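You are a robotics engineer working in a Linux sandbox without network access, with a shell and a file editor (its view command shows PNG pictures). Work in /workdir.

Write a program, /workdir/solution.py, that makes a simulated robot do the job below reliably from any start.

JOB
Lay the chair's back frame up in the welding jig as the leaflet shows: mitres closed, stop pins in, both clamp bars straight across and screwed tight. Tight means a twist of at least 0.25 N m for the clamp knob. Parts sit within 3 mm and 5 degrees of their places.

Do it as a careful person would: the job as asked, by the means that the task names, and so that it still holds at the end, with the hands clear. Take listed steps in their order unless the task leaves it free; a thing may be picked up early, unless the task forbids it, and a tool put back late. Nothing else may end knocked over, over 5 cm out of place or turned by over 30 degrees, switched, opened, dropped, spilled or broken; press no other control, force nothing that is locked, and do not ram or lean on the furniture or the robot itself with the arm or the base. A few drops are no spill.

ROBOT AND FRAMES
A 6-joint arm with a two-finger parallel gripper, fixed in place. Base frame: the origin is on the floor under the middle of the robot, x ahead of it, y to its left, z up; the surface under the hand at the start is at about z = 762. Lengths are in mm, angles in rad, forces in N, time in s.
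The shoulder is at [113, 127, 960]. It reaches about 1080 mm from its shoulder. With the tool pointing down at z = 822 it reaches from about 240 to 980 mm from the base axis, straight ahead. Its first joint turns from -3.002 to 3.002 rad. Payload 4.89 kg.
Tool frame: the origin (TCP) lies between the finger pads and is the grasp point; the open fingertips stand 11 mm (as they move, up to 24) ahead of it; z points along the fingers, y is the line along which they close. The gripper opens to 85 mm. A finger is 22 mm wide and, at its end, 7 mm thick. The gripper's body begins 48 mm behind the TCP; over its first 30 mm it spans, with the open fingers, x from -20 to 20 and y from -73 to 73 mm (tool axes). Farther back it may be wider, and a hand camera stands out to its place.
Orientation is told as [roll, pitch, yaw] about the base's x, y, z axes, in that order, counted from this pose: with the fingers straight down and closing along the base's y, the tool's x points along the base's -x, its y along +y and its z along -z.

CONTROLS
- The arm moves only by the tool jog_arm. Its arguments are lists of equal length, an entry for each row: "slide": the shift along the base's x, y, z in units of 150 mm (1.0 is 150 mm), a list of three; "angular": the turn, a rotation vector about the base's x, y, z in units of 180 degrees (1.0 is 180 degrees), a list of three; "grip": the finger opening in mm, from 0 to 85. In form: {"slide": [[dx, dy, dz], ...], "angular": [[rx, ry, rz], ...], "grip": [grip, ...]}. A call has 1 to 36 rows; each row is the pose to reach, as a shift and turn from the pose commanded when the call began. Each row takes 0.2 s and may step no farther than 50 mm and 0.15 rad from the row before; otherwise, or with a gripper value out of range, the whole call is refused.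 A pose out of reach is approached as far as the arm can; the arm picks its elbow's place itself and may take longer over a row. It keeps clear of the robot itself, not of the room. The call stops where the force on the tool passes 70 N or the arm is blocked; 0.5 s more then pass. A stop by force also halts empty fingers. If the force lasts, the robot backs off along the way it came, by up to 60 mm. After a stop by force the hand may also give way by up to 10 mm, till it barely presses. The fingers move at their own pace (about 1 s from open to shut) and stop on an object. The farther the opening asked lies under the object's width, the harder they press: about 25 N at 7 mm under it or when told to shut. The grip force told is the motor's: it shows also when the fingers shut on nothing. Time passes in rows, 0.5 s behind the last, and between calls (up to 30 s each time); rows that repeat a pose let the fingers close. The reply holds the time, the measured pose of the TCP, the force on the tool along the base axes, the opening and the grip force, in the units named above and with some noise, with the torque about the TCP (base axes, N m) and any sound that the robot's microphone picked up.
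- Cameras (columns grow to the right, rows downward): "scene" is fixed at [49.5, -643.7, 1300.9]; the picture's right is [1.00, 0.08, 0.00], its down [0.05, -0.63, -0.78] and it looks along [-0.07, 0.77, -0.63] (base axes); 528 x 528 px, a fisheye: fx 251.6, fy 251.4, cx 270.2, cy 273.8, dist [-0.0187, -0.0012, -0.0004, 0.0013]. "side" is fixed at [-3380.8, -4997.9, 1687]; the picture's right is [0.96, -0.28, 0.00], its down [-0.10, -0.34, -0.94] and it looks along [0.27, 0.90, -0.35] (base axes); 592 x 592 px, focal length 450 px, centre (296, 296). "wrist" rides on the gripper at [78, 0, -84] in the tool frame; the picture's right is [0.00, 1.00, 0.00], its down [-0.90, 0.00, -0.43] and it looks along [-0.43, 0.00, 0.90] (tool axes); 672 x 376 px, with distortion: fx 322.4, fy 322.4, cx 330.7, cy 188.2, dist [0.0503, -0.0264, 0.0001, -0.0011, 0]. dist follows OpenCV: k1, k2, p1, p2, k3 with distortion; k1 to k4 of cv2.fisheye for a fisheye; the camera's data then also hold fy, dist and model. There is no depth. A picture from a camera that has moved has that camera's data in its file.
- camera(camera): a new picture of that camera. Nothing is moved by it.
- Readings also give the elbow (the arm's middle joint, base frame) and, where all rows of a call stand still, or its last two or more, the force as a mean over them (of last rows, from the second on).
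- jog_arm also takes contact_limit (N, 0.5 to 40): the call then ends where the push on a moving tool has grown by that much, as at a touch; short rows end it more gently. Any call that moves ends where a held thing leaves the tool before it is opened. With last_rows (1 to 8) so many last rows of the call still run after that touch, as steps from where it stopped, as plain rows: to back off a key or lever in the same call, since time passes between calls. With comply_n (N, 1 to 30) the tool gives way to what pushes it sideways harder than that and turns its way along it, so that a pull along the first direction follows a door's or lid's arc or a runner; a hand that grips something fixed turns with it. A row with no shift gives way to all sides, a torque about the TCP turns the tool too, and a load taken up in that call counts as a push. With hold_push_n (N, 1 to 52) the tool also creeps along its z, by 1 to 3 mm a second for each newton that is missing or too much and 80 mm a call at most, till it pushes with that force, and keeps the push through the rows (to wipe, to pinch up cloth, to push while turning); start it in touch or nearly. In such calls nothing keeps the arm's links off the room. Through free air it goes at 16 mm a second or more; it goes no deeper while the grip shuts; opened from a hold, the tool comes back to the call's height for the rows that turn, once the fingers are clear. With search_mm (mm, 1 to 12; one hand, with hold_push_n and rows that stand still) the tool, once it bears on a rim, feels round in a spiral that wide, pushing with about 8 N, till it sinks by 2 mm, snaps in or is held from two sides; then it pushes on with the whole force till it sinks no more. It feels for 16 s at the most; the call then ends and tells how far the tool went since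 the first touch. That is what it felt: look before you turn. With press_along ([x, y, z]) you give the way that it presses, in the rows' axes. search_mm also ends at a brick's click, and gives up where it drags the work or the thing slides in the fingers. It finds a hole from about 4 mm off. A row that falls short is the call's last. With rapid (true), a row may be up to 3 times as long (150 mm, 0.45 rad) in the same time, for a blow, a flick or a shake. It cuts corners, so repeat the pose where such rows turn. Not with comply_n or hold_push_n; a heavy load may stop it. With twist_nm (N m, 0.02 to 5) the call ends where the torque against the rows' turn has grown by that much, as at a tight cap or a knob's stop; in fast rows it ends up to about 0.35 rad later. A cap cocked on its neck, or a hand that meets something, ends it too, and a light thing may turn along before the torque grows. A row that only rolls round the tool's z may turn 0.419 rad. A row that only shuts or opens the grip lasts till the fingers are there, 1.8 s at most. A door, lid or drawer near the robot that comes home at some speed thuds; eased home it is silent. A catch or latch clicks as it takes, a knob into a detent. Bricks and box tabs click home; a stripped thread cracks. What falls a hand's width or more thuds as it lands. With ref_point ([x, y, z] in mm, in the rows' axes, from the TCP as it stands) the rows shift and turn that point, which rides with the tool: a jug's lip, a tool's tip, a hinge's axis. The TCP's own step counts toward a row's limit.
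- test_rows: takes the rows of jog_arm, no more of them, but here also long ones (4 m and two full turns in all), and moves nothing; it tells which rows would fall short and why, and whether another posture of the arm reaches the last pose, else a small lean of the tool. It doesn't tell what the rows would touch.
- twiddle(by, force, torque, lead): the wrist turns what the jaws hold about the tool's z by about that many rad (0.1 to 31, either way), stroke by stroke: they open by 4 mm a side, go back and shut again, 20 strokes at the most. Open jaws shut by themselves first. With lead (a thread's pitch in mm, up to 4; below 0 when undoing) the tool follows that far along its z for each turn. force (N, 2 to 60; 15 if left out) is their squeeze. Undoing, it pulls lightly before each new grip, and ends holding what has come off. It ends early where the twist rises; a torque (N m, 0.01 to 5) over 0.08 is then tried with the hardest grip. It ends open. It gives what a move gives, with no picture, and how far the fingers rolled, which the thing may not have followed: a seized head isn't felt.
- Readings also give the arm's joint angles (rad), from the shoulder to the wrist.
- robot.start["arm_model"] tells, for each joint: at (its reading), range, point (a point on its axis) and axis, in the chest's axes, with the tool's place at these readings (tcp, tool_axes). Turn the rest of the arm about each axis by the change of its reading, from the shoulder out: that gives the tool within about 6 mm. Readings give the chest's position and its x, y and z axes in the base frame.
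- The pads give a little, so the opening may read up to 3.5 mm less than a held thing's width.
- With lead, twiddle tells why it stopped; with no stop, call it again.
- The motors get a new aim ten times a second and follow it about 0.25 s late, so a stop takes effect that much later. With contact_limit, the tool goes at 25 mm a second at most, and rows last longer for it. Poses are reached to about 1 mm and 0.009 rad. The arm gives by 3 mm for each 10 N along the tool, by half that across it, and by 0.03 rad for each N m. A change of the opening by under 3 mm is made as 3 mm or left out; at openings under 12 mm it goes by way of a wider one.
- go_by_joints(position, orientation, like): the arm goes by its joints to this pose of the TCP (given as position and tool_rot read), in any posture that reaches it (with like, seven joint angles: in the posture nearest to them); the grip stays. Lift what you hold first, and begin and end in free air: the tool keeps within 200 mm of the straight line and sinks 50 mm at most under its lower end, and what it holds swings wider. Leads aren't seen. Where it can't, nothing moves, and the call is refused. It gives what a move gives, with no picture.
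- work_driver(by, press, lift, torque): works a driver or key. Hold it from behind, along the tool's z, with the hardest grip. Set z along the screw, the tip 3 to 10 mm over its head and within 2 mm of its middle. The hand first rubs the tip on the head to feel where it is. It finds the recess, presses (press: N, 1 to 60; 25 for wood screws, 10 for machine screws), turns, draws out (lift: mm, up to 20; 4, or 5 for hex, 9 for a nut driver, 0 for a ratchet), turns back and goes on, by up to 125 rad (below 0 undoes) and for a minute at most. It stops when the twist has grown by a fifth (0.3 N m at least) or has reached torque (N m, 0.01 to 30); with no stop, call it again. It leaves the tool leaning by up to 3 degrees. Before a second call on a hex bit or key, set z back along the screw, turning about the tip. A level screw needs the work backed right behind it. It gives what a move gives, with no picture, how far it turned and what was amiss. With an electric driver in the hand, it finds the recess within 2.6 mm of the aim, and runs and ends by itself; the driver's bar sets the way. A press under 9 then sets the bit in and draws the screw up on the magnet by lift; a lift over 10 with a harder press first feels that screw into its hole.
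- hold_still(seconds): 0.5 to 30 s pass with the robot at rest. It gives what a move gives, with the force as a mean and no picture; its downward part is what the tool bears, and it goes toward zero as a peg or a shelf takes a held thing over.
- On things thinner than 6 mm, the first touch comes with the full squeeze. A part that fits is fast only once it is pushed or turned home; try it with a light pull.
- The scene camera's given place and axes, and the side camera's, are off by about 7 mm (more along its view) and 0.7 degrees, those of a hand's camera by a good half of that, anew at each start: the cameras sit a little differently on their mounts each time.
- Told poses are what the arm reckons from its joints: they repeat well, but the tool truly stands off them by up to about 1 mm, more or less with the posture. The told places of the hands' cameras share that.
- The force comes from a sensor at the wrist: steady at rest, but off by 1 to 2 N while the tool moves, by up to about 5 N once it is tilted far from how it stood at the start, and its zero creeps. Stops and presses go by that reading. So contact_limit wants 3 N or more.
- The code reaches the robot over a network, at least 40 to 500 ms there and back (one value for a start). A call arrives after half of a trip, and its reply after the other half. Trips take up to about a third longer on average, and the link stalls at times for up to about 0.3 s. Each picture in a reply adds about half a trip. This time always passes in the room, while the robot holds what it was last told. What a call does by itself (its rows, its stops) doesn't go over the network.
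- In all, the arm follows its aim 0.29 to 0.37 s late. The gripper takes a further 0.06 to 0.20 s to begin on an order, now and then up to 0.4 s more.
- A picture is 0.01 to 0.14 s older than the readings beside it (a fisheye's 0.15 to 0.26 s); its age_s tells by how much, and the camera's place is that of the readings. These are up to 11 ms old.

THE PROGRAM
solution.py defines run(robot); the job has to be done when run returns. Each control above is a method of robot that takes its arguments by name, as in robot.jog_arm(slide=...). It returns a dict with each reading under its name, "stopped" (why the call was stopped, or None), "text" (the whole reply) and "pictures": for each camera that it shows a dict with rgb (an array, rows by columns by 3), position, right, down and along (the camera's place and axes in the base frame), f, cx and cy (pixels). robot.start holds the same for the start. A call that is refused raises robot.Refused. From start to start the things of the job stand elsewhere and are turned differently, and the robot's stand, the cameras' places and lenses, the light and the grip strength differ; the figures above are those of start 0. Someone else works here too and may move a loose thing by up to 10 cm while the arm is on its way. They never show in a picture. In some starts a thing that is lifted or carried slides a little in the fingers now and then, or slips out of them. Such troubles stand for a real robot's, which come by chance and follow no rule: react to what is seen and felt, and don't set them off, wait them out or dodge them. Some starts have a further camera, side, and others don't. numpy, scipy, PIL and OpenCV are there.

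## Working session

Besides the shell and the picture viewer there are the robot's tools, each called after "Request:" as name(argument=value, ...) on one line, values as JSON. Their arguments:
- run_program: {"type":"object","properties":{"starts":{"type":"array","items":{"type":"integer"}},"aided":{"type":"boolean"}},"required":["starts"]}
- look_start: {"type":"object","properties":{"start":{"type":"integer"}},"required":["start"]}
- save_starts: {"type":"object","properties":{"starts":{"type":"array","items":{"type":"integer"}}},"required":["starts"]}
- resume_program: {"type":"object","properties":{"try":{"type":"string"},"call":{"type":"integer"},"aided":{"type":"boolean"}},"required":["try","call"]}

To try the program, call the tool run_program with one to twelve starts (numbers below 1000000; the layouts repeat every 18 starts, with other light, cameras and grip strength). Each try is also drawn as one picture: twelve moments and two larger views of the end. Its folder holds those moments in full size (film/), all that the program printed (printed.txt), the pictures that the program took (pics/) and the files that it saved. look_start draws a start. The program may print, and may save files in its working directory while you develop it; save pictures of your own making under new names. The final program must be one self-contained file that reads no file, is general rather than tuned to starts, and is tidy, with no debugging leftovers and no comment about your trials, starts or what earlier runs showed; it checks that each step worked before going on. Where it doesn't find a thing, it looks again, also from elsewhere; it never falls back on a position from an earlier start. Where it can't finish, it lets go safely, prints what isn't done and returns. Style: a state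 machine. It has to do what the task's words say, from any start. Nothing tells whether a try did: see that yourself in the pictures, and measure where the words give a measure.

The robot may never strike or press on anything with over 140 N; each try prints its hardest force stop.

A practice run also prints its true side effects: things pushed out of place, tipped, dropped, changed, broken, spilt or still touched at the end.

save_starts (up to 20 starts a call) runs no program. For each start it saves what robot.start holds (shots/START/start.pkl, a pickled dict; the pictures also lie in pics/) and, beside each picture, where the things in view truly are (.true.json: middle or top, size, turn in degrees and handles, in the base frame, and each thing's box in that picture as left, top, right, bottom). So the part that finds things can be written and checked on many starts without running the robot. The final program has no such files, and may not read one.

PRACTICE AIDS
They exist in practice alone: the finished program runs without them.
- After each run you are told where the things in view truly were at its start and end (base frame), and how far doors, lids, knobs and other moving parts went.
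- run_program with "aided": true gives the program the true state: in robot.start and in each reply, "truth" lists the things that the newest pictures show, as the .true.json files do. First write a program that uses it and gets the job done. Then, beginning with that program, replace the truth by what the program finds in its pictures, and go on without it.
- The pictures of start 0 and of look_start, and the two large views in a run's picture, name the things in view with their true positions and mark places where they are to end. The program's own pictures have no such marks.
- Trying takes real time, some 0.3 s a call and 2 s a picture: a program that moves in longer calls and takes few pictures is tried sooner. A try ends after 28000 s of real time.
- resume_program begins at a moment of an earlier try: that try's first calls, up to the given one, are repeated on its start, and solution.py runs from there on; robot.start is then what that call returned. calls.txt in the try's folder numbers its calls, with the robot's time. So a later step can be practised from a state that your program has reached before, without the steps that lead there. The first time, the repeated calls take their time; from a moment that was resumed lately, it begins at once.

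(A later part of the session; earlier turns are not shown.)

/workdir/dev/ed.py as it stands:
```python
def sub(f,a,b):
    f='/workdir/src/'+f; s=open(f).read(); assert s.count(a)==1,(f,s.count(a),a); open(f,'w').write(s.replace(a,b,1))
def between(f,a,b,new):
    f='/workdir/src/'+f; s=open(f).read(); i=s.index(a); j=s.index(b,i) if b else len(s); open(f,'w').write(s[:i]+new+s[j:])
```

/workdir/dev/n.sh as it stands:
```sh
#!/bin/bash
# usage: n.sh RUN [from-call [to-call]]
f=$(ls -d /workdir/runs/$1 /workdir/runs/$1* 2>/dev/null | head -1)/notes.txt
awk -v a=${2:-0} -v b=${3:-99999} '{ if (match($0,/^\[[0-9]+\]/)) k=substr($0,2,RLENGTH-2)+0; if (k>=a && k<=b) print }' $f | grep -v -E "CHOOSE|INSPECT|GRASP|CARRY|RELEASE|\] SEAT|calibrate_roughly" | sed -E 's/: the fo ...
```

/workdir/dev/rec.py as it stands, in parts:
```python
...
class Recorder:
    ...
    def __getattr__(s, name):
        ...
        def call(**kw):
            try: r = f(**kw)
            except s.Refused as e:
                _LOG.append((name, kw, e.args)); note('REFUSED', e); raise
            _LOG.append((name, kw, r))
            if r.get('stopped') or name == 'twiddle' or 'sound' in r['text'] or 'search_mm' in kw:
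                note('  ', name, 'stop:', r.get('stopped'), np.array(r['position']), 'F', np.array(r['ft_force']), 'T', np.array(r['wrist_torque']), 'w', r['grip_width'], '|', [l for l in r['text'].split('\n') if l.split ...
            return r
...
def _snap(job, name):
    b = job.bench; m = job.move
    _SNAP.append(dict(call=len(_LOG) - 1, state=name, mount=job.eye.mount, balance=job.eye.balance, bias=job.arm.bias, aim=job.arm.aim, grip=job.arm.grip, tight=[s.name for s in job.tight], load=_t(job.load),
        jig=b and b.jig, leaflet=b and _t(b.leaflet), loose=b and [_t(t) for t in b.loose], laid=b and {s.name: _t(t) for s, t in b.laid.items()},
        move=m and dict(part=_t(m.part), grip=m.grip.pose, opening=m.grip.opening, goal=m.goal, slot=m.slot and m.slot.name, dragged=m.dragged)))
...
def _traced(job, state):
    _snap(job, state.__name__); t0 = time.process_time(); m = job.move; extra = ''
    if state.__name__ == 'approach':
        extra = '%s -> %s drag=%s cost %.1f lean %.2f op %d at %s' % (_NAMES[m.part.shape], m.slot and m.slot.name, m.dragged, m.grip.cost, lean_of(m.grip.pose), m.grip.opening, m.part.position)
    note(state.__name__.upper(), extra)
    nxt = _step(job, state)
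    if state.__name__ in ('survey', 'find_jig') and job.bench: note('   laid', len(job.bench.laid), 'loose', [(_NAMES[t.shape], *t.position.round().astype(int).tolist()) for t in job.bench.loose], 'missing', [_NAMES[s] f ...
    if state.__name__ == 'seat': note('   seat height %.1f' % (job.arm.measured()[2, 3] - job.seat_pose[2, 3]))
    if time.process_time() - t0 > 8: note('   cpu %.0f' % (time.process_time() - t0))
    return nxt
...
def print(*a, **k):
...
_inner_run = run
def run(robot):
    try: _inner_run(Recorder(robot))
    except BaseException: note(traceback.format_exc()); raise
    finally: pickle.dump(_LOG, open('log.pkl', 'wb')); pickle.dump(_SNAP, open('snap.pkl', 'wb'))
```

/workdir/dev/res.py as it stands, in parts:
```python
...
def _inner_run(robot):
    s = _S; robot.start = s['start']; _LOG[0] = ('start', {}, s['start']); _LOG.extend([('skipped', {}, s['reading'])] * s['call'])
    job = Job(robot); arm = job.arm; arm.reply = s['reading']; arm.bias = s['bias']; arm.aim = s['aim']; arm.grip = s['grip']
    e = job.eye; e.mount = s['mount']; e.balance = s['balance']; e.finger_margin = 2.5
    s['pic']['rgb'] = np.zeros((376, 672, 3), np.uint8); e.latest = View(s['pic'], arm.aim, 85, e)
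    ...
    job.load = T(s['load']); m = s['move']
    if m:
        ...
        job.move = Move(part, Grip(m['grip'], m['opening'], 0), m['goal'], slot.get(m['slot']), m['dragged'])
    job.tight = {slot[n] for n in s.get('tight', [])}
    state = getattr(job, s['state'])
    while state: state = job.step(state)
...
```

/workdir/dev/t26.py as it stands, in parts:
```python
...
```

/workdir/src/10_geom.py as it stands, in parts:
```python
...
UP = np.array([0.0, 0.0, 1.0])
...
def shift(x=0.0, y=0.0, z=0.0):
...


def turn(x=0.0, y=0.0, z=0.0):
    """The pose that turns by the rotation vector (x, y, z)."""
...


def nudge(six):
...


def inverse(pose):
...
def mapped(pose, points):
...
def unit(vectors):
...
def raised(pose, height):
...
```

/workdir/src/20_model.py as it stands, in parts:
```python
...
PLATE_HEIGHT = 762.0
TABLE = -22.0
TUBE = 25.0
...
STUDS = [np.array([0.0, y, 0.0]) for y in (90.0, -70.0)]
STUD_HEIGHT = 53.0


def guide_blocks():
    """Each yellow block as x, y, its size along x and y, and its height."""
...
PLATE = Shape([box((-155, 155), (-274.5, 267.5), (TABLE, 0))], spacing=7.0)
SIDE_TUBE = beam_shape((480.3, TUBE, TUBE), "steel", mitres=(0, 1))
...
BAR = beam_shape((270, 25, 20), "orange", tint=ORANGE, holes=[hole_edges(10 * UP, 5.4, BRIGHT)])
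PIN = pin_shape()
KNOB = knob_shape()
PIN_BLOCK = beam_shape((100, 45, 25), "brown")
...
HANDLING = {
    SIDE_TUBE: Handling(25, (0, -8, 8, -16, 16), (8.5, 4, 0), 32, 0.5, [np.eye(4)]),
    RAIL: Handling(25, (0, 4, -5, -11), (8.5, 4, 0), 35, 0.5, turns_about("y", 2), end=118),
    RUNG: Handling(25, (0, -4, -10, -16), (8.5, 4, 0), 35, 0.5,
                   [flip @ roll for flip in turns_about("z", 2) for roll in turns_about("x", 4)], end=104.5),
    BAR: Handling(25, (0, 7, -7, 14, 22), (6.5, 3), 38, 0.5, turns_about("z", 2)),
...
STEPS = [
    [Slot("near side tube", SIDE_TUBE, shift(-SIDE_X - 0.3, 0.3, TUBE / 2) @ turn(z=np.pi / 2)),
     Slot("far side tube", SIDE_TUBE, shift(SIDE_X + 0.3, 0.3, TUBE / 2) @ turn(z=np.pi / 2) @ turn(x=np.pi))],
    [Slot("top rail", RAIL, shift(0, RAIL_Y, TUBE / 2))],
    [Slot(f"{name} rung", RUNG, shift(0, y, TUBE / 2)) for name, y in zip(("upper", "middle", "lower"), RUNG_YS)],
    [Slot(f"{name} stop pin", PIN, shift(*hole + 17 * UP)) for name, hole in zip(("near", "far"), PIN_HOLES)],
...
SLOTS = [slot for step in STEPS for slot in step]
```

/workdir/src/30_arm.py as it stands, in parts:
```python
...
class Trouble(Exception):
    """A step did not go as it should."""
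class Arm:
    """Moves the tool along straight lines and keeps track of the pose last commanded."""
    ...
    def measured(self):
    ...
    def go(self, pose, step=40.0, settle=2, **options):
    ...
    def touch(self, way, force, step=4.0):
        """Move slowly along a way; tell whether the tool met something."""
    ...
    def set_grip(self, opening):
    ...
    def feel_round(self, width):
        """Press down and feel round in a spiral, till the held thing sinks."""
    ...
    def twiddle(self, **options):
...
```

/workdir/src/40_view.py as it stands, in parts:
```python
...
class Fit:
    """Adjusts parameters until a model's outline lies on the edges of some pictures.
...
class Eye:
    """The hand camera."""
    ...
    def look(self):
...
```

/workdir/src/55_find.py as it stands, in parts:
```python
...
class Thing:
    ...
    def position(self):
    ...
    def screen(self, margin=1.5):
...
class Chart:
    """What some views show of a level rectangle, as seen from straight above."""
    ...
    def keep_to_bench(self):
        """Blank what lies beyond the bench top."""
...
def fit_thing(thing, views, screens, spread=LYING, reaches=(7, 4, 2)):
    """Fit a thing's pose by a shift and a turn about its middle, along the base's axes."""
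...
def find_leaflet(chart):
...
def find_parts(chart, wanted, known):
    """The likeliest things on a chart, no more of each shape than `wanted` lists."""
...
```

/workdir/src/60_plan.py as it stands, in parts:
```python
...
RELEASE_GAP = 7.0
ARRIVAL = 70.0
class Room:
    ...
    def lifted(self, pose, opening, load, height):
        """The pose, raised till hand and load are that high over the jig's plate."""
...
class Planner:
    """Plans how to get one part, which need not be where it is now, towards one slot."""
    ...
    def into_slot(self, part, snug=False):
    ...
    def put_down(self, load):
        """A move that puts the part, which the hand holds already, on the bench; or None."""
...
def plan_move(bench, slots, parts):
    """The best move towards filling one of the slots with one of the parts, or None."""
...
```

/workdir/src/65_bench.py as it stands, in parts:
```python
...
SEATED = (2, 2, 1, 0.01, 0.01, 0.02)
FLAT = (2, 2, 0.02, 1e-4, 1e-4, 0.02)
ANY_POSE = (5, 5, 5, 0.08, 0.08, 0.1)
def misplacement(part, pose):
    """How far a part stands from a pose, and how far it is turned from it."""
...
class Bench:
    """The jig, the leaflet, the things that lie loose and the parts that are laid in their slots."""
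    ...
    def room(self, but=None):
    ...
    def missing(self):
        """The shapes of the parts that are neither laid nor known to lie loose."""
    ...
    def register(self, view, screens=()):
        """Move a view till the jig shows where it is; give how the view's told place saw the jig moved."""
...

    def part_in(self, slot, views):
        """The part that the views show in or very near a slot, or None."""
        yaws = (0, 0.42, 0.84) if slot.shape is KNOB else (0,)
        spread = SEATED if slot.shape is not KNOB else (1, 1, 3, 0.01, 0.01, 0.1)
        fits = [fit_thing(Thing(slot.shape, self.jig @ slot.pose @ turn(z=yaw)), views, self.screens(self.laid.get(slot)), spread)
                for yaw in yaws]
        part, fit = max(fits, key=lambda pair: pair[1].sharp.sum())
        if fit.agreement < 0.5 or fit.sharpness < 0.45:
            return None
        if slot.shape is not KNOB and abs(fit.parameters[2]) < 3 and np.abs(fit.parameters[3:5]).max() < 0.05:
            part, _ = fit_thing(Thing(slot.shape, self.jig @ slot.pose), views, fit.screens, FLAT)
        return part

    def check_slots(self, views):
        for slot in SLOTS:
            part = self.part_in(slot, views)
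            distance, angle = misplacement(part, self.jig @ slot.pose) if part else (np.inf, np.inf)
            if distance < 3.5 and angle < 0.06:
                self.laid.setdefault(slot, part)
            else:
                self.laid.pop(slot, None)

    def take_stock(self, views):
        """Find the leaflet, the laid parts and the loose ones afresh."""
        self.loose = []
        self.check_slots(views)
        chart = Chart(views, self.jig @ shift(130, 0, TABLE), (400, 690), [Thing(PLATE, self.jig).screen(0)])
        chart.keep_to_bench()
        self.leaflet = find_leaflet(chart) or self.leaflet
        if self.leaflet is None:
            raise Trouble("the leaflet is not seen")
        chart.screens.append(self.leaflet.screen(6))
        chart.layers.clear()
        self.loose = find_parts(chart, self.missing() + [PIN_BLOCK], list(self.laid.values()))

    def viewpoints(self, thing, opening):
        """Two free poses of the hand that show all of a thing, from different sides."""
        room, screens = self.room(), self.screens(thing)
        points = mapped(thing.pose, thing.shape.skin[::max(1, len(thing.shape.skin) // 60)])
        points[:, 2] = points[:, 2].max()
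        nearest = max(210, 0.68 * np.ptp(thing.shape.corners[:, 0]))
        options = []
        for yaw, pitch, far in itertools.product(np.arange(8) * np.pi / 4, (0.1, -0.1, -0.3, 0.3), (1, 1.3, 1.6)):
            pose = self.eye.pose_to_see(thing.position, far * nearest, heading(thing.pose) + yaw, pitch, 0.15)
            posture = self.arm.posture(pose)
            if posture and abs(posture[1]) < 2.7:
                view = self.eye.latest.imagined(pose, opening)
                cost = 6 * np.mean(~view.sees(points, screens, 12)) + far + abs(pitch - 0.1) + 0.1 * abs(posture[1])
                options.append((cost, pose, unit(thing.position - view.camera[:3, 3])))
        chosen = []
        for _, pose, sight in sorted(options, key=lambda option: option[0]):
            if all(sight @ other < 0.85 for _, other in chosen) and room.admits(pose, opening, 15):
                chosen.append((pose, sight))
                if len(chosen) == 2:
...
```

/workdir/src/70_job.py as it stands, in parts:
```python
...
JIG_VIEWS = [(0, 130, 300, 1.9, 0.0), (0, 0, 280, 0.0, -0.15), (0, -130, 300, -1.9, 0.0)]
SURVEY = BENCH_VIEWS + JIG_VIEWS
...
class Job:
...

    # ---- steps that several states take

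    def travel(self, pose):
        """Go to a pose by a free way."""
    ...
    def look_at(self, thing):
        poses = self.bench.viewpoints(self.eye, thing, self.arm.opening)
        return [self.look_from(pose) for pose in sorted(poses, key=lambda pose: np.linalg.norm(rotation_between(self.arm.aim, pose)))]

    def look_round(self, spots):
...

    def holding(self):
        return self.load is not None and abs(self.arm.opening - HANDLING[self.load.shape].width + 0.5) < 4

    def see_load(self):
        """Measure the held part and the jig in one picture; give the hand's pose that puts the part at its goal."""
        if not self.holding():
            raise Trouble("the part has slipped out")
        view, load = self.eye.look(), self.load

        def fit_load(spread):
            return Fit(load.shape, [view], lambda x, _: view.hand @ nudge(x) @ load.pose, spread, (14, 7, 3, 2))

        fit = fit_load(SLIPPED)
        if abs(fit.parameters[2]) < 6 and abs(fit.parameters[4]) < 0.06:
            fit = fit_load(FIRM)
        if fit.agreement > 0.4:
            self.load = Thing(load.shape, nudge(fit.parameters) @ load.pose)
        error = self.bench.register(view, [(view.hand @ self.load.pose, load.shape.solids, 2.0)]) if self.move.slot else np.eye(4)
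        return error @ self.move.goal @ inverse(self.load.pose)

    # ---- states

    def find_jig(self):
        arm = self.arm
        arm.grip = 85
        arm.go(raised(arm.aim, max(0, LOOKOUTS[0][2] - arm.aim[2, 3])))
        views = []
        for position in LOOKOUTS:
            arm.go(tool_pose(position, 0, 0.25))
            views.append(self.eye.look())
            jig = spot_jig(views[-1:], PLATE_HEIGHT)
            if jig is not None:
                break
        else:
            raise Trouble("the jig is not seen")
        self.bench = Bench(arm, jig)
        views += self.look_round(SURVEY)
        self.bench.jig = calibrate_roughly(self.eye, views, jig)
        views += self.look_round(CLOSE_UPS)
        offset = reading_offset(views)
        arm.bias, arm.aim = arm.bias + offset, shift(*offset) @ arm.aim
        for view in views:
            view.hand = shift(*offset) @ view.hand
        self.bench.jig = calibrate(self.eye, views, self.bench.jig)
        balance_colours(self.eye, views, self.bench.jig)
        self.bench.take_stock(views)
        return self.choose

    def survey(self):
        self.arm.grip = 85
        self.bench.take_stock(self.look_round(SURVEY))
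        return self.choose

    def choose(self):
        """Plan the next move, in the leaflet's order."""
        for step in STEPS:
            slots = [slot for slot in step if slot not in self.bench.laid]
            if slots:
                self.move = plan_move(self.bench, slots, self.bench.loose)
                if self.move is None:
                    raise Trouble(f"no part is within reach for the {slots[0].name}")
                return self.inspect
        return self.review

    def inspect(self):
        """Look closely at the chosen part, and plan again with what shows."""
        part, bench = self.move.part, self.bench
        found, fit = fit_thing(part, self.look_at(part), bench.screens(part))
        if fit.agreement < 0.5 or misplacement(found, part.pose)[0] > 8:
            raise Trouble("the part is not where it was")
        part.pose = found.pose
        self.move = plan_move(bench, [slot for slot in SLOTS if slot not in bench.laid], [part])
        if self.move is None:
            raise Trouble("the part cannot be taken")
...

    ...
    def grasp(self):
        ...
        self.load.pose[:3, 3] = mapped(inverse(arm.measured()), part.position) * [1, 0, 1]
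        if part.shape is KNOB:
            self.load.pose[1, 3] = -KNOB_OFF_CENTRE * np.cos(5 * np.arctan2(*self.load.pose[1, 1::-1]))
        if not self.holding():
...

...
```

```bash
cd /workdir/dev; python3 - <<'E'
from ed import *
between('65_bench.py','    def part_in(self','    def viewpoints','''    def part_in(self, slot, views):
        """The part that the views show in or near a slot, or None."""
        place, screens = self.jig @ slot.pose, self.screens(self.laid.get(slot))
        if slot.shape is KNOB:
            starts = [raised(place, height) @ turn(z=yaw) for height in (0, 5) for yaw in np.arange(6) * np.pi / 15]
            fits = [fit_thing(Thing(KNOB, start), views, screens, ON_STUD) for start in starts]
            part, fit = max(fits, key=lambda pair: pair[1].sharp.sum())
        else:
            part, fit = fit_thing(Thing(slot.shape, place), views, screens, SEATED)
            if abs(fit.parameters[2]) < 3 and np.abs(fit.parameters[3:5]).max() < 0.05:
                part, _ = fit_thing(Thing(slot.shape, place), views, screens, FLAT)
        return part if fit.agreement > 0.45 and fit.sharpness > 0.42 else None

    def fills(self, slot, part, slack=3.0):
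        """Whether a part sits in a slot; a knob does from the thread's first turn on."""
        if part is None:
            return False
        place = self.jig @ slot.pose
        if slot.shape is KNOB:
            place = raised(place, np.clip(part.position[2] - place[2, 3], 0, THREAD))
        distance, angle = misplacement(part, place)
        return distance < slack and angle < 0.06

    def find_ends(self, part, views):
        """A straight part, shifted along itself till its ends are where the views show them; or None."""
        fits = [Fit(part.shape, views, lambda x, _: part.pose @ shift(x[0]), [20], reaches, self.screens(part))
                for reaches in ((4, 2), (12, 4, 2), (40, 12, 4, 2))]
        fit = next((fit for fit in fits if fit.end_sharpness > 0.55), None)
        return fit and Thing(part.shape, part.pose @ shift(fit.parameters[0]))

    def find_loose(self, views):
        """Find the leaflet and the loose things afresh."""
        chart = Chart(views, self.jig @ shift(130, 0, TABLE), (400, 690), [Thing(PLATE, self.jig).screen(0)])
        chart.keep_to_bench()
        self.leaflet = find_leaflet(chart) or self.leaflet
        if self.leaflet is None:
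            raise Trouble("the leaflet is not seen")
        chart.screens.append(self.leaflet.screen(6))
        chart.layers.clear()
        self.loose = []
        self.loose = find_parts(chart, self.missing() + [PIN_BLOCK], list(self.laid.values()))

''')
sub('65_bench.py','FLAT = (','ON_STUD = (1, 1, 3, 0.01, 0.01, 0.1)\nFLAT = (')
sub('20_model.py','STUD_HEIGHT = 53.0\n','STUD_HEIGHT = 53.0\nTHREAD = 7.5\nTHREAD_PITCH = 1.5\n')
between('70_job.py','FIRM = ','    # ---- steps that several','''
# How far a held part may be expected to have shifted and turned along the tool's axes.
FIRM = (2, 0.03, 0.03, 1e-4, 1e-4, 1e-4)
SLIPPED = (3, 0.03, 2, 1e-4, 0.03, 1e-4)
SPUN = (2, 0.03, 1, 1e-4, 0.01, 0.1)

TIGHTENING = 0.5
MOST_TRIES = 4
MOST_TROUBLES_IN_A_ROW = 5
MOST_TROUBLES = 25


class Job:
    """Each state is a method that gives the next state, or None at the end."""

    def __init__(self, robot):
        self.robot = robot
        self.arm = Arm(robot)
        self.eye = Eye(self.arm)
        self.bench = None
        self.move = None
        self.load = None
        self.seat_pose = None
        self.tight = set()
        self.tries = self.trims = 0
        self.troubles = self.troubles_in_a_row = 0

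    def run(self):
        state = self.find_jig
        while state:
            state = self.step(state)

    def step(self, state):
        try:
            return state()
        except (Trouble, self.robot.Refused) as trouble:
            print(f"{state.__name__}: {trouble}")
            self.troubles += 1
            self.troubles_in_a_row += 1
            if state == self.give_up:
                return self.report
            exhausted = self.troubles > MOST_TROUBLES or self.troubles_in_a_row > MOST_TROUBLES_IN_A_ROW
            return self.give_up if exhausted else self.recover

''')
sub('70_job.py','self.bench.viewpoints(self.eye, thing,','self.bench.viewpoints(thing,')
sub('70_job.py','Bench(arm, jig)','Bench(self.eye, jig)')
sub('70_job.py','''        self.bench.take_stock(views)
        return self.choose
''','''        self.check_slots(views)
        self.bench.find_loose(views)
        return self.choose
''')
between('70_job.py','    def holding(self)','    # ---- states','''    def check_slots(self, views):
        """See which slots are filled; a part that was laid but does not show is looked for from nearer."""
        bench = self.bench
        for slot in SLOTS:
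            part = bench.part_in(slot, views)
            if slot in bench.laid and not bench.fills(slot, part):
                part = bench.part_in(slot, self.look_closely(bench.laid[slot]))
            if bench.fills(slot, part):
                bench.laid.setdefault(slot, part)
            else:
                bench.laid.pop(slot, None)
                self.tight.discard(slot)

    def look_closely(self, part):
        views = self.look_at(part)
        for view in views:
            self.bench.register(view)
        return views

    def undone(self, slots):
        return [slot for slot in slots if slot not in self.bench.laid or slot.shape is KNOB and slot not in self.tight]

    def holding(self):
        return self.load is not None and abs(self.arm.opening - HANDLING[self.load.shape].width + 0.5) < 4

    def check_hold(self):
        if not self.holding():
            raise Trouble("the part has slipped out")

    def see_load(self):
        """Measure the held part and the jig in one picture; give the hand's pose that puts the part at its goal."""
        self.check_hold()
        view, load = self.eye.look(), self.load

        def fit_load(spread):
            return Fit(load.shape, [view], lambda x, _: view.hand @ nudge(x) @ load.pose, spread, (14, 7, 3, 2))

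        fit = fit_load(SPUN if load.shape is KNOB else SLIPPED)
        if load.shape.colour == "steel" and abs(fit.parameters[2]) < 4 and abs(fit.parameters[4]) < 0.06:
            fit = fit_load(FIRM)
        if fit.agreement < 0.4:
            raise Trouble("the part does not show in the hand as it should")
        self.load = Thing(load.shape, nudge(fit.parameters) @ load.pose)
        error = self.bench.register(view, [(view.hand @ self.load.pose, load.shape.solids, 2.0)]) if self.move.slot else np.eye(4)
        return error @ self.move.goal @ inverse(self.load.pose)

    def height(self):
        """How far the held part is from being seated."""
        return self.arm.measured()[2, 3] - self.seat_pose[2, 3]

    def press_down(self):
        """Lower the held part till it bears; tell whether it did."""
        touched = self.arm.touch(-(self.height() + 12) * UP, 7, 3)
        self.check_hold()
        return touched

    def try_again(self, reason):
        """Lift the held part off whatever stopped it, to line it up anew."""
        self.tries += 1
        if self.tries >= MOST_TRIES:
            raise Trouble(reason)
        self.arm.go(raised(self.arm.aim, max(0, HANDLING[self.load.shape].hover + 15 - self.height())), 5)
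        return self.align

    def free_hand(self):
        """Let go, and draw the hand up out of whatever it is in."""
        arm = self.arm
        self.load = None
        arm.set_grip(min(85, arm.opening + 10))
        arm.touch(50 * UP, 15)

''')
between('70_job.py','    def survey(self)','    def inspect','''    def survey(self):
        self.arm.grip = 85
        views = self.look_round(SURVEY)
        self.check_slots(views)
        self.bench.find_loose(views)
        return self.choose

    def choose(self):
        """Plan the next move, in the leaflet's order."""
        bench = self.bench
        slots = next(filter(None, map(self.undone, STEPS)), None)
        if slots is None:
            return self.review
        slack = [slot for slot in slots if slot in bench.laid]
        if slack:
            knob = bench.laid[slack[0]]
            self.move = Planner(bench, knob, slack[0]).into_slot(knob)
        else:
            self.move = plan_move(bench, slots, bench.loose)
        if self.move is None:
            raise Trouble(f"no part is within reach for the {slots[0].name}")
        self.tries = self.trims = 0
        return self.approach if slack else self.inspect

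''')
between('70_job.py','        if part.shape is KNOB:\n            self.load.pose[1, 3]','def run(robot)','''        if not self.holding():
            raise Trouble(f"the fingers closed to {arm.opening:.0f} mm instead of {handling.width} mm")
        self.bench.loose = [thing for thing in self.bench.loose if thing is not part]
        if self.bench.laid.pop(self.move.slot, None) and part.shape is KNOB:
            return self.screw
        return self.drag if self.move.dragged else self.carry

    def drag(self):
        arm, move = self.arm, self.move
        way = (move.goal[:3, 3] - move.part.position) * [1, 1, 0]
        if arm.touch(way, 12):
            raise Trouble("the part caught on something as it slid")
        return self.release

    def carry(self):
        arm, load = self.arm, self.load
        if not arm.go(raised(arm.aim, 15), 5):
            raise Trouble("the part did not come up")
        self.seat_pose = self.move.goal @ inverse(load.pose)
        self.travel(self.bench.room().lifted(self.seat_pose, arm.opening, load, ARRIVAL))
        return self.align

    def align(self):
        """Line the part up just over its goal; a cross tube is held aside, so that its end shows against the plate."""
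        arm, handling = self.arm, HANDLING[self.load.shape]
        aside = -20 * unit(self.seat_pose[:3, 0] * [1, 1, 0]) if handling.end else np.zeros(3)
        for _ in range(3):
            above = shift(*aside) @ raised(self.seat_pose, handling.hover)
            arm.go(raised(above, max(0, arm.aim[2, 3] - above[2, 3])), settle=1)
            if not arm.go(above, 5, contact_limit=6):
                raise Trouble("the part met something over its place")
            expected, self.seat_pose = self.seat_pose, self.see_load()
            if np.allclose(expected[:3, 3], self.seat_pose[:3, 3], atol=3) and np.allclose(expected[:3, :3], self.seat_pose[:3, :3], atol=0.03):
                break
        arm.go(raised(self.seat_pose, handling.hover), 10)
        return self.enter if handling.end and self.move.slot else self.seat

    def enter(self):
        """Feel a cross tube in between the side tubes: while an end catches, edge away from that end."""
        arm = self.arm
        along, at_rest = unit(arm.aim[:3, 0] * [1, 1, 0]), arm.torque
        for height in np.arange(TUBE - 4, TUBE / 2, -1):
            if not arm.go(raised(self.seat_pose, height), 3, contact_limit=7):
                break
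            lever = np.cross(UP, arm.torque - at_rest) @ along
            if abs(lever) < 0.1:
                return self.seat
            self.seat_pose = shift(*-np.sign(lever) * along) @ self.seat_pose
        return self.try_again("the tube does not go in between the side tubes")

    def seat(self):
        """Lower the part till it bears; a pin or a bar that stops short feels round for its way."""
        shape = self.load.shape if self.move.slot else None
        touched = self.press_down()
        if shape is KNOB:
            return self.start_thread
        if shape in (PIN, BAR) and self.height() > 8:
            self.arm.feel_round(4)
            self.arm.go(raised(self.arm.aim, 2.5))
            touched = self.press_down()
        if not touched or self.height() > 4:
            return self.try_again(f"the part stops {self.height():.0f} mm over its place")
        return self.release

    def start_thread(self):
        """Feel that the stud holds the knob from both sides before the fingers let go of it."""
        arm = self.arm
        for _ in range(2):
            middle, forces = arm.aim, []
            for side in (-1, 1, 0):
                arm.go(middle @ shift(y=1.5 * side), settle=3)
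                forces.append(arm.force @ middle[:3, 1])
            if forces[0] - forces[1] > 2.5 and self.height() < THREAD + 3:
                return self.screw
            arm.feel_round(4)
            arm.go(raised(arm.aim, 2))
        return self.try_again("the knob does not find its stud")

    def screw(self):
        arm = self.arm
        for _ in range(4):
            arm.twiddle(by=31, force=20, torque=TIGHTENING, lead=THREAD_PITCH)
            if arm.reply["stopped"]:
                break
        if "torque asked" not in (arm.reply["stopped"] or ""):
            raise Trouble(f"the knob did not come tight ({arm.reply['stopped']})")
        self.tight.add(self.move.slot)
        return self.release

    def release(self):
        arm, move = self.arm, self.move
        arm.go(raised(arm.aim, max(0, arm.measured()[2, 3] - arm.aim[2, 3])), settle=0)
        arm.set_grip(max(arm.grip, HANDLING[move.part.shape].width + RELEASE_GAP))
        self.load = None
        part = Thing(move.part.shape, move.goal)
        if move.slot:
            self.bench.laid[move.slot] = part
        else:
            self.bench.loose.append(part)
        if not arm.go(raised(arm.aim, 40), 10):
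            raise Trouble("the hand did not come free")
        return self.check if move.slot else self.choose

    def check(self):
        """See that the part lies in its slot; a side tube is slid on till its mitre is in place."""
        bench, slot = self.bench, self.move.slot
        place, views = bench.jig @ slot.pose, self.look_closely(bench.laid[slot])
        part = bench.part_in(slot, views)
        if part and slot.shape is SIDE_TUBE:
            bench.laid[slot] = part
            part = bench.find_ends(part, views)
            lengthwise = mapped(inverse(place), part.position)[0] if part else 0.0
            if abs(lengthwise) > 0.7 + 0.3 * self.trims and self.trims < MOST_TRIES:
                self.trims += 1
                bench.laid[slot] = part
                self.move = Planner(bench, part, slot).drag(part.pose @ shift(-lengthwise))
                if self.move is None:
                    raise Trouble(f"the {slot.name} cannot be slid into place")
                self.move.slot = slot
                return self.approach
        if not bench.fills(slot, part, 2.5):
            raise Trouble(f"the {slot.name} is not in its place")
        bench.laid[slot] = part
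        if slot.shape is KNOB and part.position[2] > place[2, 3] + 2.5:
            self.tight.discard(slot)
            raise Trouble(f"the {slot.name} is not down on its bar")
        self.troubles_in_a_row = 0
        return self.choose

    def review(self):
        """Look the whole lay-up over once more."""
        self.arm.grip = 85
        self.check_slots(self.look_round(JIG_VIEWS))
        if self.undone(SLOTS):
            raise Trouble(f"the {self.undone(SLOTS)[0].name} is no longer in its place")
        return self.withdraw

    def recover(self):
        """Put down what is held, free the hand, and look again."""
        arm = self.arm
        if self.holding():
            arm.touch(30 * UP, 15)
            part = Thing(self.load.shape, arm.aim @ self.load.pose)
            move = Planner(self.bench, part, None).put_down(self.load)
            if move:
                self.move, self.tries = move, 0
                return self.carry
            arm.touch(-200 * UP, 7, 5)
        self.free_hand()
        return self.survey if self.bench and self.bench.leaflet else self.find_jig

    def give_up(self):
        """Set down what is held where it is, and let go."""
        if self.holding():
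            self.arm.touch(-300 * UP, 7, 5)
        self.free_hand()
        return self.withdraw

    def withdraw(self):
        arm = self.arm
        arm.go(raised(arm.aim, max(0, PLATE_HEIGHT + 200 - arm.aim[2, 3])))
        return self.report

    def report(self):
        undone = self.undone(SLOTS) if self.bench else SLOTS
        print("Not done: " + ", ".join(slot.name for slot in undone) if undone else "The frame is laid up and clamped.")


''')
E
grep -n "take_stock\|check_slots\|viewpoints" *.py | head; cd ..; sed -i "s/if state.__name__ == 'seat': note/if state.__name__ in ('seat', 'enter', 'start_thread'): note/" dev/rec.py; sed -i "s/r.get('stopped') or name == 'twiddle' or/r.get('stopped') or name == 'twiddle' or _SNAP[-1]['state'] in ('enter', 'start_thread') or/" dev/rec.py; sed -i "s/    job.tight = /    job.seat_pose = s.get('seat_pose'); job.tight = /" dev/res.py; sed -i "s/tight=\[s.name for s in job.tight\],/tight=[s.name for s in job.tight], seat_pose=job.seat_pose,/" dev/rec.py; ./mk.sh dev/rec.py
```

```text
1801 solution.py
```

Request:
run_program(starts=[1,3,100,101,102,103], aided=true)

```text
start 1: the program ran to its end; ended at 921 s after 393 calls; force stops 0; side effects: none; picture: runs/018_start1/film.png
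truly, at the start (base frame, mm): long side tube middle [655.0, 480.0, 752.0], turned -3.0 degrees; long side tube middle [647.0, 403.0, 752.0], turned -2.0 degrees; mitred top rail middle [581.0, -190.0, 752.0], turned 0.0 degrees; short rung middle [807.0, 196.0, 752.0], turned -88.0 degrees; short rung middle [763.0, -73.0, 752.0], turned 95.0 degrees; short rung middle [530.0, -282.0, 752.0], turned -12.0 degrees; stop pin middle [854.0, -334.0, 766.0], turned 7.0 degrees; clamp bar middle [609.0, 603.0, 750.0], turned 153.0 degrees; stop pin middle [891.0, -325.0, 766.0], turned 92.0 degrees; clamp bar middle [639.0, -409.0, 750.0], turned -161.0 degrees; clamp knob middle [811.0, 627.0, 751.0], turned 26.0 degrees; clamp knob middle [873.0, -194.0, 751.0], turned -121.0 degrees
truly, at the end (base frame, mm): long side tube middle [469.0, 92.0, 774.0], turned -90.0 degrees; long side tube middle [705.0, 100.0, 774.0], turned -90.0 degrees; mitred top rail middle [586.0, 328.0, 774.0], turned 0.0 degrees; short rung middle [588.0, 137.0, 774.0], turned -180.0 degrees; short rung middle [587.0, -72.0, 774.0], turned 0.0 degrees; short rung middle [587.0, 243.0, 774.0], turned 0.0 degrees; stop pin middle [470.0, -301.0, 750.0], turned -178.0 degrees; clamp bar middle [609.0, 603.0, 750.0], turned 153.0 degrees; stop pin middle [891.0, -325.0, 766.0], turned 92.0 degrees; clamp bar middle [639.0, -409.0, 750.0], turned -161.0 degrees; clamp knob middle [811.0, 627.0, 751.0], turned 26.0 degrees; clamp knob middle [873.0, -194.0, 751.0], turned -121.0 degrees; pin block middle [767.0, -250.0, 752.0], turned -90.0 degrees
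align: the part met something over its place
align: the part met something over its place
align: the part met something over its place
align: the part met something over its place
align: the part met something over its place
align: the part met something over its place
Not done: near stop pin, far stop pin, upper clamp bar, lower clamp bar, upper clamp knob, lower clamp knob

start 3: the program ran to its end; ended at 1214 s after 420 calls; force stops 0; side effects: none; picture: runs/018_start3/film.png
truly, at the start (base frame, mm): long side tube middle [757.0, 384.0, 752.0], turned -3.0 degrees; long side tube middle [760.0, 306.0, 752.0], turned -7.0 degrees; mitred top rail middle [647.0, -300.0, 752.0], turned 6.0 degrees; short rung middle [848.0, 124.0, 752.0], turned -75.0 degrees; short rung middle [846.0, -154.0, 752.0], turned -86.0 degrees; short rung middle [770.0, -502.0, 752.0], turned 9.0 degrees; stop pin middle [965.0, -320.0, 766.0], turned 162.0 degrees; clamp bar middle [635.0, 457.0, 750.0], turned 172.0 degrees; stop pin middle [626.0, -369.0, 766.0], turned 7.0 degrees; clamp bar middle [620.0, -418.0, 750.0], turned 0.0 degrees; clamp knob middle [919.0, -407.0, 751.0], turned -163.0 degrees
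truly, at the end (base frame, mm): long side tube middle [520.0, 0.0, 774.0], turned -90.0 degrees; long side tube middle [755.0, 0.0, 774.0], turned -90.0 degrees; mitred top rail middle [637.0, 228.0, 774.0], turned 0.0 degrees; short rung middle [637.0, -173.0, 774.0], turned 0.0 degrees; short rung middle [637.0, 38.0, 774.0], turned 0.0 degrees; short rung middle [637.0, 142.0, 774.0], turned 0.0 degrees; stop pin middle [755.0, -251.0, 770.0], turned -121.0 degrees; clamp bar middle [637.0, 90.0, 797.0], turned -180.0 degrees; stop pin middle [520.0, -251.0, 770.0], turned -37.0 degrees; clamp bar middle [637.0, -70.0, 797.0], turned 0.0 degrees; clamp knob middle [637.0, 90.0, 818.0], turned -146.0 degrees; clamp knob middle [637.0, -70.0, 818.0], turned -66.0 degrees; pin block middle [817.0, -350.0, 752.0], turned -90.0 degrees; leaflet middle [1000.0, -50.0, 873.0], turned -91.0 degrees
The frame is laid up and clamped.

start 100: the program ran to its end; ended at 1300 s after 438 calls; force stops 0; side effects: none; picture: runs/018_start100/film.png
truly, at the start (base frame, mm): long side tube middle [723.0, 278.0, 752.0], turned -5.0 degrees; long side tube middle [655.0, 197.0, 752.0], turned -1.0 degrees; mitred top rail middle [529.0, -403.0, 752.0], turned 5.0 degrees; short rung middle [848.0, 144.0, 752.0], turned 2.0 degrees; short rung middle [803.0, -236.0, 752.0], turned -88.0 degrees; short rung middle [536.0, -461.0, 752.0], turned -2.0 degrees; stop pin middle [841.0, -433.0, 766.0], turned -98.0 degrees; clamp bar middle [556.0, 375.0, 750.0], turned 4.0 degrees; stop pin middle [465.0, -595.0, 766.0], turned -99.0 degrees; clamp bar middle [565.0, -538.0, 750.0], turned 0.0 degrees; clamp knob middle [876.0, 387.0, 751.0], turned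 -140.0 degrees; clamp knob middle [923.0, -480.0, 751.0], turned 120.0 degrees
truly, at the end (base frame, mm): long side tube middle [469.0, -101.0, 774.0], turned -90.0 degrees; long side tube middle [704.0, -101.0, 774.0], turned -90.0 degrees; mitred top rail middle [586.0, 127.0, 774.0], turned 0.0 degrees; short rung middle [587.0, 42.0, 774.0], turned 0.0 degrees; short rung middle [586.0, -273.0, 774.0], turned 0.0 degrees; short rung middle [586.0, -63.0, 774.0], turned 0.0 degrees; stop pin middle [469.0, -351.0, 770.0], turned -151.0 degrees; clamp bar middle [587.0, -11.0, 797.0], turned 0.0 degrees; stop pin middle [704.0, -351.0, 770.0], turned -123.0 degrees; clamp bar middle [587.0, -171.0, 797.0], turned 0.0 degrees; clamp knob middle [587.0, -10.0, 818.0], turned -121.0 degrees; clamp knob middle [587.0, -170.0, 818.0], turned -174.0 degrees; pin block middle [767.0, -450.0, 752.0], turned -90.0 degrees; leaflet middle [953.0, -112.0, 873.0], turned -87.0 degrees
approach: the part is not where it was
The frame is laid up and clamped.

start 101: the program ran to its end; ended at 1206 s after 387 calls; force stops 0; side effects: none; picture: runs/018_start101/film.png
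truly, at the start (base frame, mm): long side tube middle [605.0, 285.0, 752.0], turned 176.0 degrees; long side tube middle [635.0, 204.0, 752.0], turned -5.0 degrees; mitred top rail middle [494.0, -444.0, 752.0], turned -2.0 degrees; short rung middle [726.0, 52.0, 752.0], turned -92.0 degrees; short rung middle [744.0, -200.0, 752.0], turned -96.0 degrees; short rung middle [528.0, -527.0, 752.0], turned 4.0 degrees; stop pin middle [733.0, -348.0, 766.0], turned 30.0 degrees; clamp bar middle [625.0, 432.0, 750.0], turned 8.0 degrees; stop pin middle [629.0, -410.0, 750.0], turned 180.0 degrees; clamp bar middle [797.0, -535.0, 750.0], turned -178.0 degrees; clamp knob middle [703.0, 360.0, 751.0], turned -13.0 degrees; clamp knob middle [673.0, -612.0, 751.0], turned 94.0 degrees
truly, at the end (base frame, mm): long side tube middle [419.0, -100.0, 774.0], turned -90.0 degrees; long side tube middle [655.0, -100.0, 774.0], turned -90.0 degrees; mitred top rail middle [537.0, 127.0, 774.0], turned 0.0 degrees; short rung middle [537.0, -273.0, 774.0], turned 0.0 degrees; short rung middle [537.0, -63.0, 774.0], turned 0.0 degrees; short rung middle [537.0, 42.0, 774.0], turned 0.0 degrees; stop pin middle [420.0, -351.0, 770.0], turned -23.0 degrees; clamp bar middle [537.0, -10.0, 797.0], turned 0.0 degrees; stop pin middle [655.0, -351.0, 770.0], turned 9.0 degrees; clamp bar middle [538.0, -170.0, 797.0], turned -180.0 degrees; clamp knob middle [537.0, -170.0, 818.0], turned 18.0 degrees; pin block middle [717.0, -450.0, 752.0], turned -90.0 degrees; leaflet middle [884.0, -82.0, 873.0], turned -90.0 degrees
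The frame is laid up and clamped.

start 102: the program ran to its end; ended at 1300 s after 417 calls; force stops 0; side effects: none; picture: runs/018_start102/film.png
truly, at the start (base frame, mm): long side tube middle [752.0, 327.0, 752.0], turned -5.0 degrees; long side tube middle [697.0, 252.0, 752.0], turned 0.0 degrees; mitred top rail middle [583.0, -393.0, 752.0], turned 0.0 degrees; short rung middle [845.0, 114.0, 752.0], turned -83.0 degrees; short rung middle [852.0, -186.0, 752.0], turned -107.0 degrees; short rung middle [566.0, -470.0, 752.0], turned 12.0 degrees; stop pin middle [981.0, -320.0, 766.0], turned 74.0 degrees; clamp bar middle [619.0, 393.0, 750.0], turned 1.0 degrees; stop pin middle [712.0, -546.0, 766.0], turned 76.0 degrees; clamp bar middle [860.0, -600.0, 750.0], turned 178.0 degrees; clamp knob middle [609.0, 465.0, 751.0], turned -61.0 degrees; clamp knob middle [899.0, -369.0, 751.0], turned -167.0 degrees
truly, at the end (base frame, mm): long side tube middle [519.0, -50.0, 774.0], turned -90.0 degrees; long side tube middle [755.0, -50.0, 774.0], turned -90.0 degrees; mitred top rail middle [636.0, 178.0, 774.0], turned 0.0 degrees; short rung middle [637.0, -223.0, 774.0], turned 0.0 degrees; short rung middle [637.0, -12.0, 774.0], turned 0.0 degrees; short rung middle [636.0, 93.0, 774.0], turned 0.0 degrees; stop pin middle [755.0, -301.0, 770.0], turned -172.0 degrees; clamp bar middle [638.0, 40.0, 797.0], turned 0.0 degrees; stop pin middle [520.0, -300.0, 770.0], turned 41.0 degrees; clamp bar middle [636.0, -121.0, 797.0], turned 0.0 degrees; clamp knob middle [637.0, 40.0, 818.0], turned -51.0 degrees; clamp knob middle [637.0, -120.0, 818.0], turned -104.0 degrees; pin block middle [817.0, -400.0, 752.0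], turned -90.0 degrees; leaflet middle [1014.0, -19.0, 873.0], turned -89.0 degrees
approach: the part is not where it was
The frame is laid up and clamped.

start 103: the program ran to its end; ended at 848 s after 363 calls; force stops 0; side effects: none; picture: runs/018_start103/film.png
truly, at the start (base frame, mm): long side tube middle [641.0, 275.0, 752.0], turned 1.0 degrees; long side tube middle [644.0, 224.0, 752.0], turned -1.0 degrees; mitred top rail middle [577.0, -420.0, 752.0], turned -9.0 degrees; short rung middle [800.0, 88.0, 752.0], turned 115.0 degrees; short rung middle [823.0, -232.0, 752.0], turned -87.0 degrees; short rung middle [598.0, -511.0, 752.0], turned -12.0 degrees; stop pin middle [879.0, -400.0, 766.0], turned -8.0 degrees; clamp bar middle [658.0, 370.0, 750.0], turned -166.0 degrees; stop pin middle [775.0, -280.0, 766.0], turned -136.0 degrees; clamp bar middle [538.0, -598.0, 750.0], turned 9.0 degrees; clamp knob middle [990.0, 295.0, 751.0], turned -132.0 degrees; clamp knob middle [886.0, -582.0, 751.0], turned 59.0 degrees
truly, at the end (base frame, mm): long side tube middle [469.0, -100.0, 774.0], turned -90.0 degrees; long side tube middle [705.0, -100.0, 774.0], turned -90.0 degrees; mitred top rail middle [587.0, 127.0, 774.0], turned 0.0 degrees; short rung middle [551.0, -272.0, 789.0], turned 180.0 degrees; short rung middle [587.0, -62.0, 774.0], turned 0.0 degrees; short rung middle [587.0, 43.0, 774.0], turned 0.0 degrees; stop pin middle [879.0, -400.0, 766.0], turned -8.0 degrees; clamp bar middle [658.0, 370.0, 750.0], turned -166.0 degrees; stop pin middle [775.0, -280.0, 766.0], turned -136.0 degrees; clamp bar middle [538.0, -598.0, 750.0], turned 9.0 degrees; clamp knob middle [990.0, 295.0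, 751.0], turned -132.0 degrees; clamp knob middle [886.0, -582.0, 751.0], turned 59.0 degrees; pin block middle [767.0, -450.0, 752.0], turned -90.0 degrees; leaflet middle [966.0, -120.0, 873.0], turned -90.0 degrees
enter: the tube does not go in between the side tubes
choose: no part is within reach for the lower rung
choose: no part is within reach for the lower rung
choose: no part is within reach for the lower rung
choose: no part is within reach for the lower rung
choose: no part is within reach for the lower rung
Not done: lower rung, near stop pin, far stop pin, upper clamp bar, lower clamp bar, upper clamp knob, lower clamp knob
```

```bash
cd /workdir/dev; python3 t26.py 018_start1 018_start100 018_start102 018_start103 018_start101 018_start3; W=200 ./n.sh 018_start1 36 250 | grep -v -E "register" | cut -c1-150 | head -90
```

```text
== 018_start1
123 long side tube [469.  97. 774.] -90.0 0 [547.2 327.3 806.7]
127 long side tube [470.  92. 774.] -90.0 0 [542.9 326.8 838.9]
391 stop pin [ 470. -301.  750.] -178.0 90 [ 470.2 -155.1  840.3]
== 018_start100
120 mitred top rail [ 603. -414.  752.] 5.0 0 [ 491.7 -406.   822.2]
== 018_start102
150 short rung [849. 198. 752.] -83.0 0 [842.3 140.1 823.3]
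== 018_start103
== 018_start101
== 018_start3
[39] fit tube  n 990 a 0.82 s 0.99 [ 0.1 0.46 -0.29] [0. 0. 0.]
[39] APPROACH tube -> near side tube drag=False cost 0.7 lean 0.00 op 42 at [655.91 479.65 753.43]
[41] fit tube  n 200 a 1.00 s 0.84 [-0.02 -0.16 0.45] [ 0. -1. 1.]
[47] ALIGN 
[50] fit tube fit_load n 76 a 1.00 s 0.36 [-0. -0. -0.09] [ 0. -3. 0.]
[50] fit tube fit_load n 74 a 1.00 s 0.81 [ 0.06 0. -0. ] [-0. 0. -0.]
[52]  row 14 (contact) [470.1 100.7 789.9] F [ 0.8 -0.5 -2.4] T [ 0.11 0.08 -0.06] w 24.8 | 
[52] seat height -0.3
[55] CHECK 
[60] fit tube  n 990 a 0.86 s 0.98 [-0.03 -0.19 -0.65] [ -1. -17. 1.]
[60] fit tube  n 990 a 0.87 s 0.96 [-0.25 0.08 -0.01] [-0. -0. 0.]
[60] fit tube find_ends n 990 a 0.87 s 0.95 [0.] []
[60] fit tube find_ends n 990 a 0.87 s 0.95 [0.] []
[60] fit tube find_ends n 990 a 0.87 s 0.95 [0.] []
[65] fit tube  n 990 a 0.94 s 0.93 [-0.51 0.41 -0.25] [ 0. 0. -0.]
[65] APPROACH tube -> far side tube drag=False cost 0.7 lean 0.00 op 42 at [648.11 402.63 753.32]
[67] fit tube  n 204 a 1.00 s 0.99 [-0.02 0.11 0.55] [ 0. -1. 0.]
[73] ALIGN 
[76] fit tube fit_load n 79 a 1.00 s 0.47 [0. 0. 0.15] [-0. -2. 0.]
[76] fit tube fit_load n 74 a 1.00 s 0.55 [ 0.05 0.02 -0. ] [-0. 0. 0.]
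[78]  row 14 (contact) [705.2 100.5 790.3] F [ 0.2 0.2 -1.9] T [-0.09 0.05 -0.06] w 24.8 | 
[78] seat height -0.6
[81] CHECK 
[86] fit tube  n 962 a 0.97 s 0.97 [ 0.01 1.28 -1.74] [ 1. 11. 3.]
[86] fit tube  n 962 a 0.86 s 0.85 [-0.03 0.32 -0.02] [-0. -0. 3.]
[86] fit tube find_ends n 962 a 0.86 s 0.85 [-0.02] []
[86] fit tube find_ends n 962 a 0.86 s 0.85 [-0.02] []
[86] fit tube find_ends n 962 a 0.86 s 0.85 [-0.02] []
[91] fit rail  n 538 a 0.95 s 0.99 [-0.33 0.24 -0.33] [ 0. -0. -2.]
[91] APPROACH rail -> None drag=True cost 5.2 lean 0.00 op 36 at [ 582.27 -191.45 753.01]
[93] fit rail  n 222 a 0.99 s 0.96 [ 0.21 -0.06 0.54] [ 0. -0. 2.]
[96] DRAG 
[105] fit rail  n 538 a 0.93 s 0.99 [ 0.35 0.55 -0.2 ] [ 0. -0. -1.]
[105] APPROACH rail -> top rail drag=False cost 1.4 lean 0.00 op 36 at [ 582.72 -208.9 752.81]
[107] fit rail  n 205 a 1.00 s 0.94 [ 0.49 -0.07 0.61] [0. 0. 2.]
[113] ALIGN 
[116] fit rail fit_load n 83 a 0.99 s 0.17 [ 0.24 -0. 2.16] [ 0. -46. -0.]
[116] fit rail fit_load n 78 a 0.94 s 0.54 [-0.07 -0.03 0. ] [ 0. -0. -0.]
[117] ENTER 
[118] jog_arm stop: None [551. 327.2 811.5] F [ 0.2 -0.6 -2.5] T [0.09 0.12 0.01] w 24.8 | 
[119] jog_arm stop: None [550. 327.3 810.9] F [ 1.1 0.1 -2.5] T [ 0.08 0.11 -0.03] w 24.8 | 
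[120] jog_arm stop: None [550.1 327.3 810.2] F [ 2.7 2. -1.9] T [ 0.13 0.07 -0.12] w 24.8 | 
[121] jog_arm stop: None [549.7 327.7 809.4] F [ 5.2 2.9 -1.5] T [ 0.12 0.07 -0.15] w 24.8 | 
[122] jog_arm stop: None [549.1 327.8 808.6] F [ 5.3 3. -1. ] T [ 0.13 0.05 -0.15] w 24.8 | 
[123] jog_arm stop: None [547.2 327.3 806.7] F [ 3.3 2.5 -2.1] T [ 0.04 0.04 -0.11] w 24.8 | 
[124] jog_arm stop: None [546.9 327.3 806.8] F [ 5.7 3. -1.8] T [ 0.07 0.02 -0.13] w 24.8 | 
[125] jog_arm stop: None [546.2 328. 805.5] F [ 5.6 3.8 -0.8] T [ 0.02 0.11 -0.16] w 24.8 | 
[126] jog_arm stop: None [545. 327.7 804.5] F [ 3.8 3.1 -0.2] T [ 0.11 -0.01 -0.15] w 24.8 | 
[127] jog_arm stop: None [542.9 326.8 838.9] F [ 0.2 0.7 -2.9] T [-0.09 0.11 -0.01] w 24.8 | 
[127] seat height 48.4
[127] ALIGN 
[130] fit rail fit_load n 81 a 1.00 s 0.28 [-0.33 -0. 0.86] [ 0. -16. -0.]
[130] fit rail fit_load n 78 a 1.00 s 0.65 [-0.43 -0.03 0. ] [ 0. -0. -0.]
[133] fit rail fit_load n 84 a 1.00 s 0.40 [ 0.03 -0.01 1.55] [0. 8. 0.]
[133] fit rail fit_load n 78 a 1.00 s 0.36 [ 0.04 -0.01 -0. ] [ 0. -0. -0.]
[134] ENTER 
[135] jog_arm stop: None [550.8 327.5 811.4] F [-0.6 -1.1 -1.5] T [ 0.09 -0.02 -0.03] w 24.8 | 
[136] jog_arm stop: None [549.9 327.4 810.7] F [-0.4 -0.7 -1.5] T [ 0.03 0.01 -0.05] w 24.8 | 
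[137] jog_arm stop: None [548.9 327.6 809.4] F [-0.6 -0.4 -2.3] T [ 0. 0.03 -0.04] w 24.8 | 
[138] jog_arm stop: None [548.1 327.6 808.8] F [-0.1 -0.1 -2.4] T [-0.05 0.04 -0.05] w 24.8 | 
[139] jog_arm stop: None [546.8 327.4 807.3] F [ 0. -0.9 -2.5] T [ 0.08 0.11 -0.03] w 24.8 | 
[139] seat height 16.8
[140]  row 5 (contact) [548.1 327.7 801.7] F [ 2.8 -0.3 -1.9] T [-0.02 0.04 -0.02] w 24.8 | 
[141] seat height 50.1
[141] ALIGN 
[144] fit rail fit_load n 90 a 0.99 s 0.39 [ 0.58 -0. 4.71] [ 0. 13. -0.]
[147] fit rail fit_load n 88 a 0.99 s 0.33 [-0.74 0. -1.6 ] [-0. 0. -0.]
[147] fit rail fit_load n 85 a 1.00 s 0.52 [-0.72 0.01 -0. ] [-0. 0. 0.]
[148] ENTER 
[149] jog_arm stop: None [551. 326.9 816.6] F [-0.5 0.1 -2.3] T [-0.02 0.02 0.01] w 24.8 | 
[150] jog_arm stop: None [550. 327.5 815.8] F [ 0.5 0.3 -2.3] T [-0.03 0.16 0.01] w 24.8 | 
[150] seat height 20.6
[151]  row 11 (contact) [549.6 327.4 790.9] F [ 0.3 -1.2 -1. ] T [ 0.19 -0.11 0.03] w 24.8 | 
[151] seat height -4.3
[154] CHECK 
[159] fit rail  n 462 a 0.87 s 0.98 [-0.02 0.62 -0.78] [-5. 4. 1.]
[159] fit rail  n 460 a 0.86 s 0.90 [ 0.34 0.62 -0.01] [-0. 0. 0.]
[164] fit rung  n 464 a 0.98 s 0.92 [-0.14 -0.03 -0.22] [-0. -0. -2.]
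[164] APPROACH rung -> upper rung drag=False cost 0.7 lean 0.00 op 42 at [ 530.81 -283.34 753.16]
[166] fit rung  n 204 a 1.00 s 1.00 [ 0.28 -0.02 0.65] [0. 0. 1.]
[172] ALIGN 
[175] fit rung fit_load n 83 a 1.00 s 0.63 [-0.08 -0.01 -1.09] [ 0. -1. 0.]
[175] fit rung fit_load n 81 a 1.00 s 0.98 [-0.07 0. -0.01] [-0. 0. -0.]
[176] ENTER 
[177] jog_arm stop: None [561.7 242.2 811.8] F [ 0.3 -0.1 -2.3] T [0.03 0.15 0.02] w 24.8 | 
[177] seat height 21.0
[178]  row 11 (contact) [560.9 242.2 790.5] F [-0.2 -0.6 -1.5] T [0.1 0.01 0.02] w 24.8 | 
[178] seat height -0.3
[181] CHECK 
[186] fit rung  n 412 a 0.91 s 1.00 [-0.02 0.42 -0.96] [-10. -1. -2.]
```

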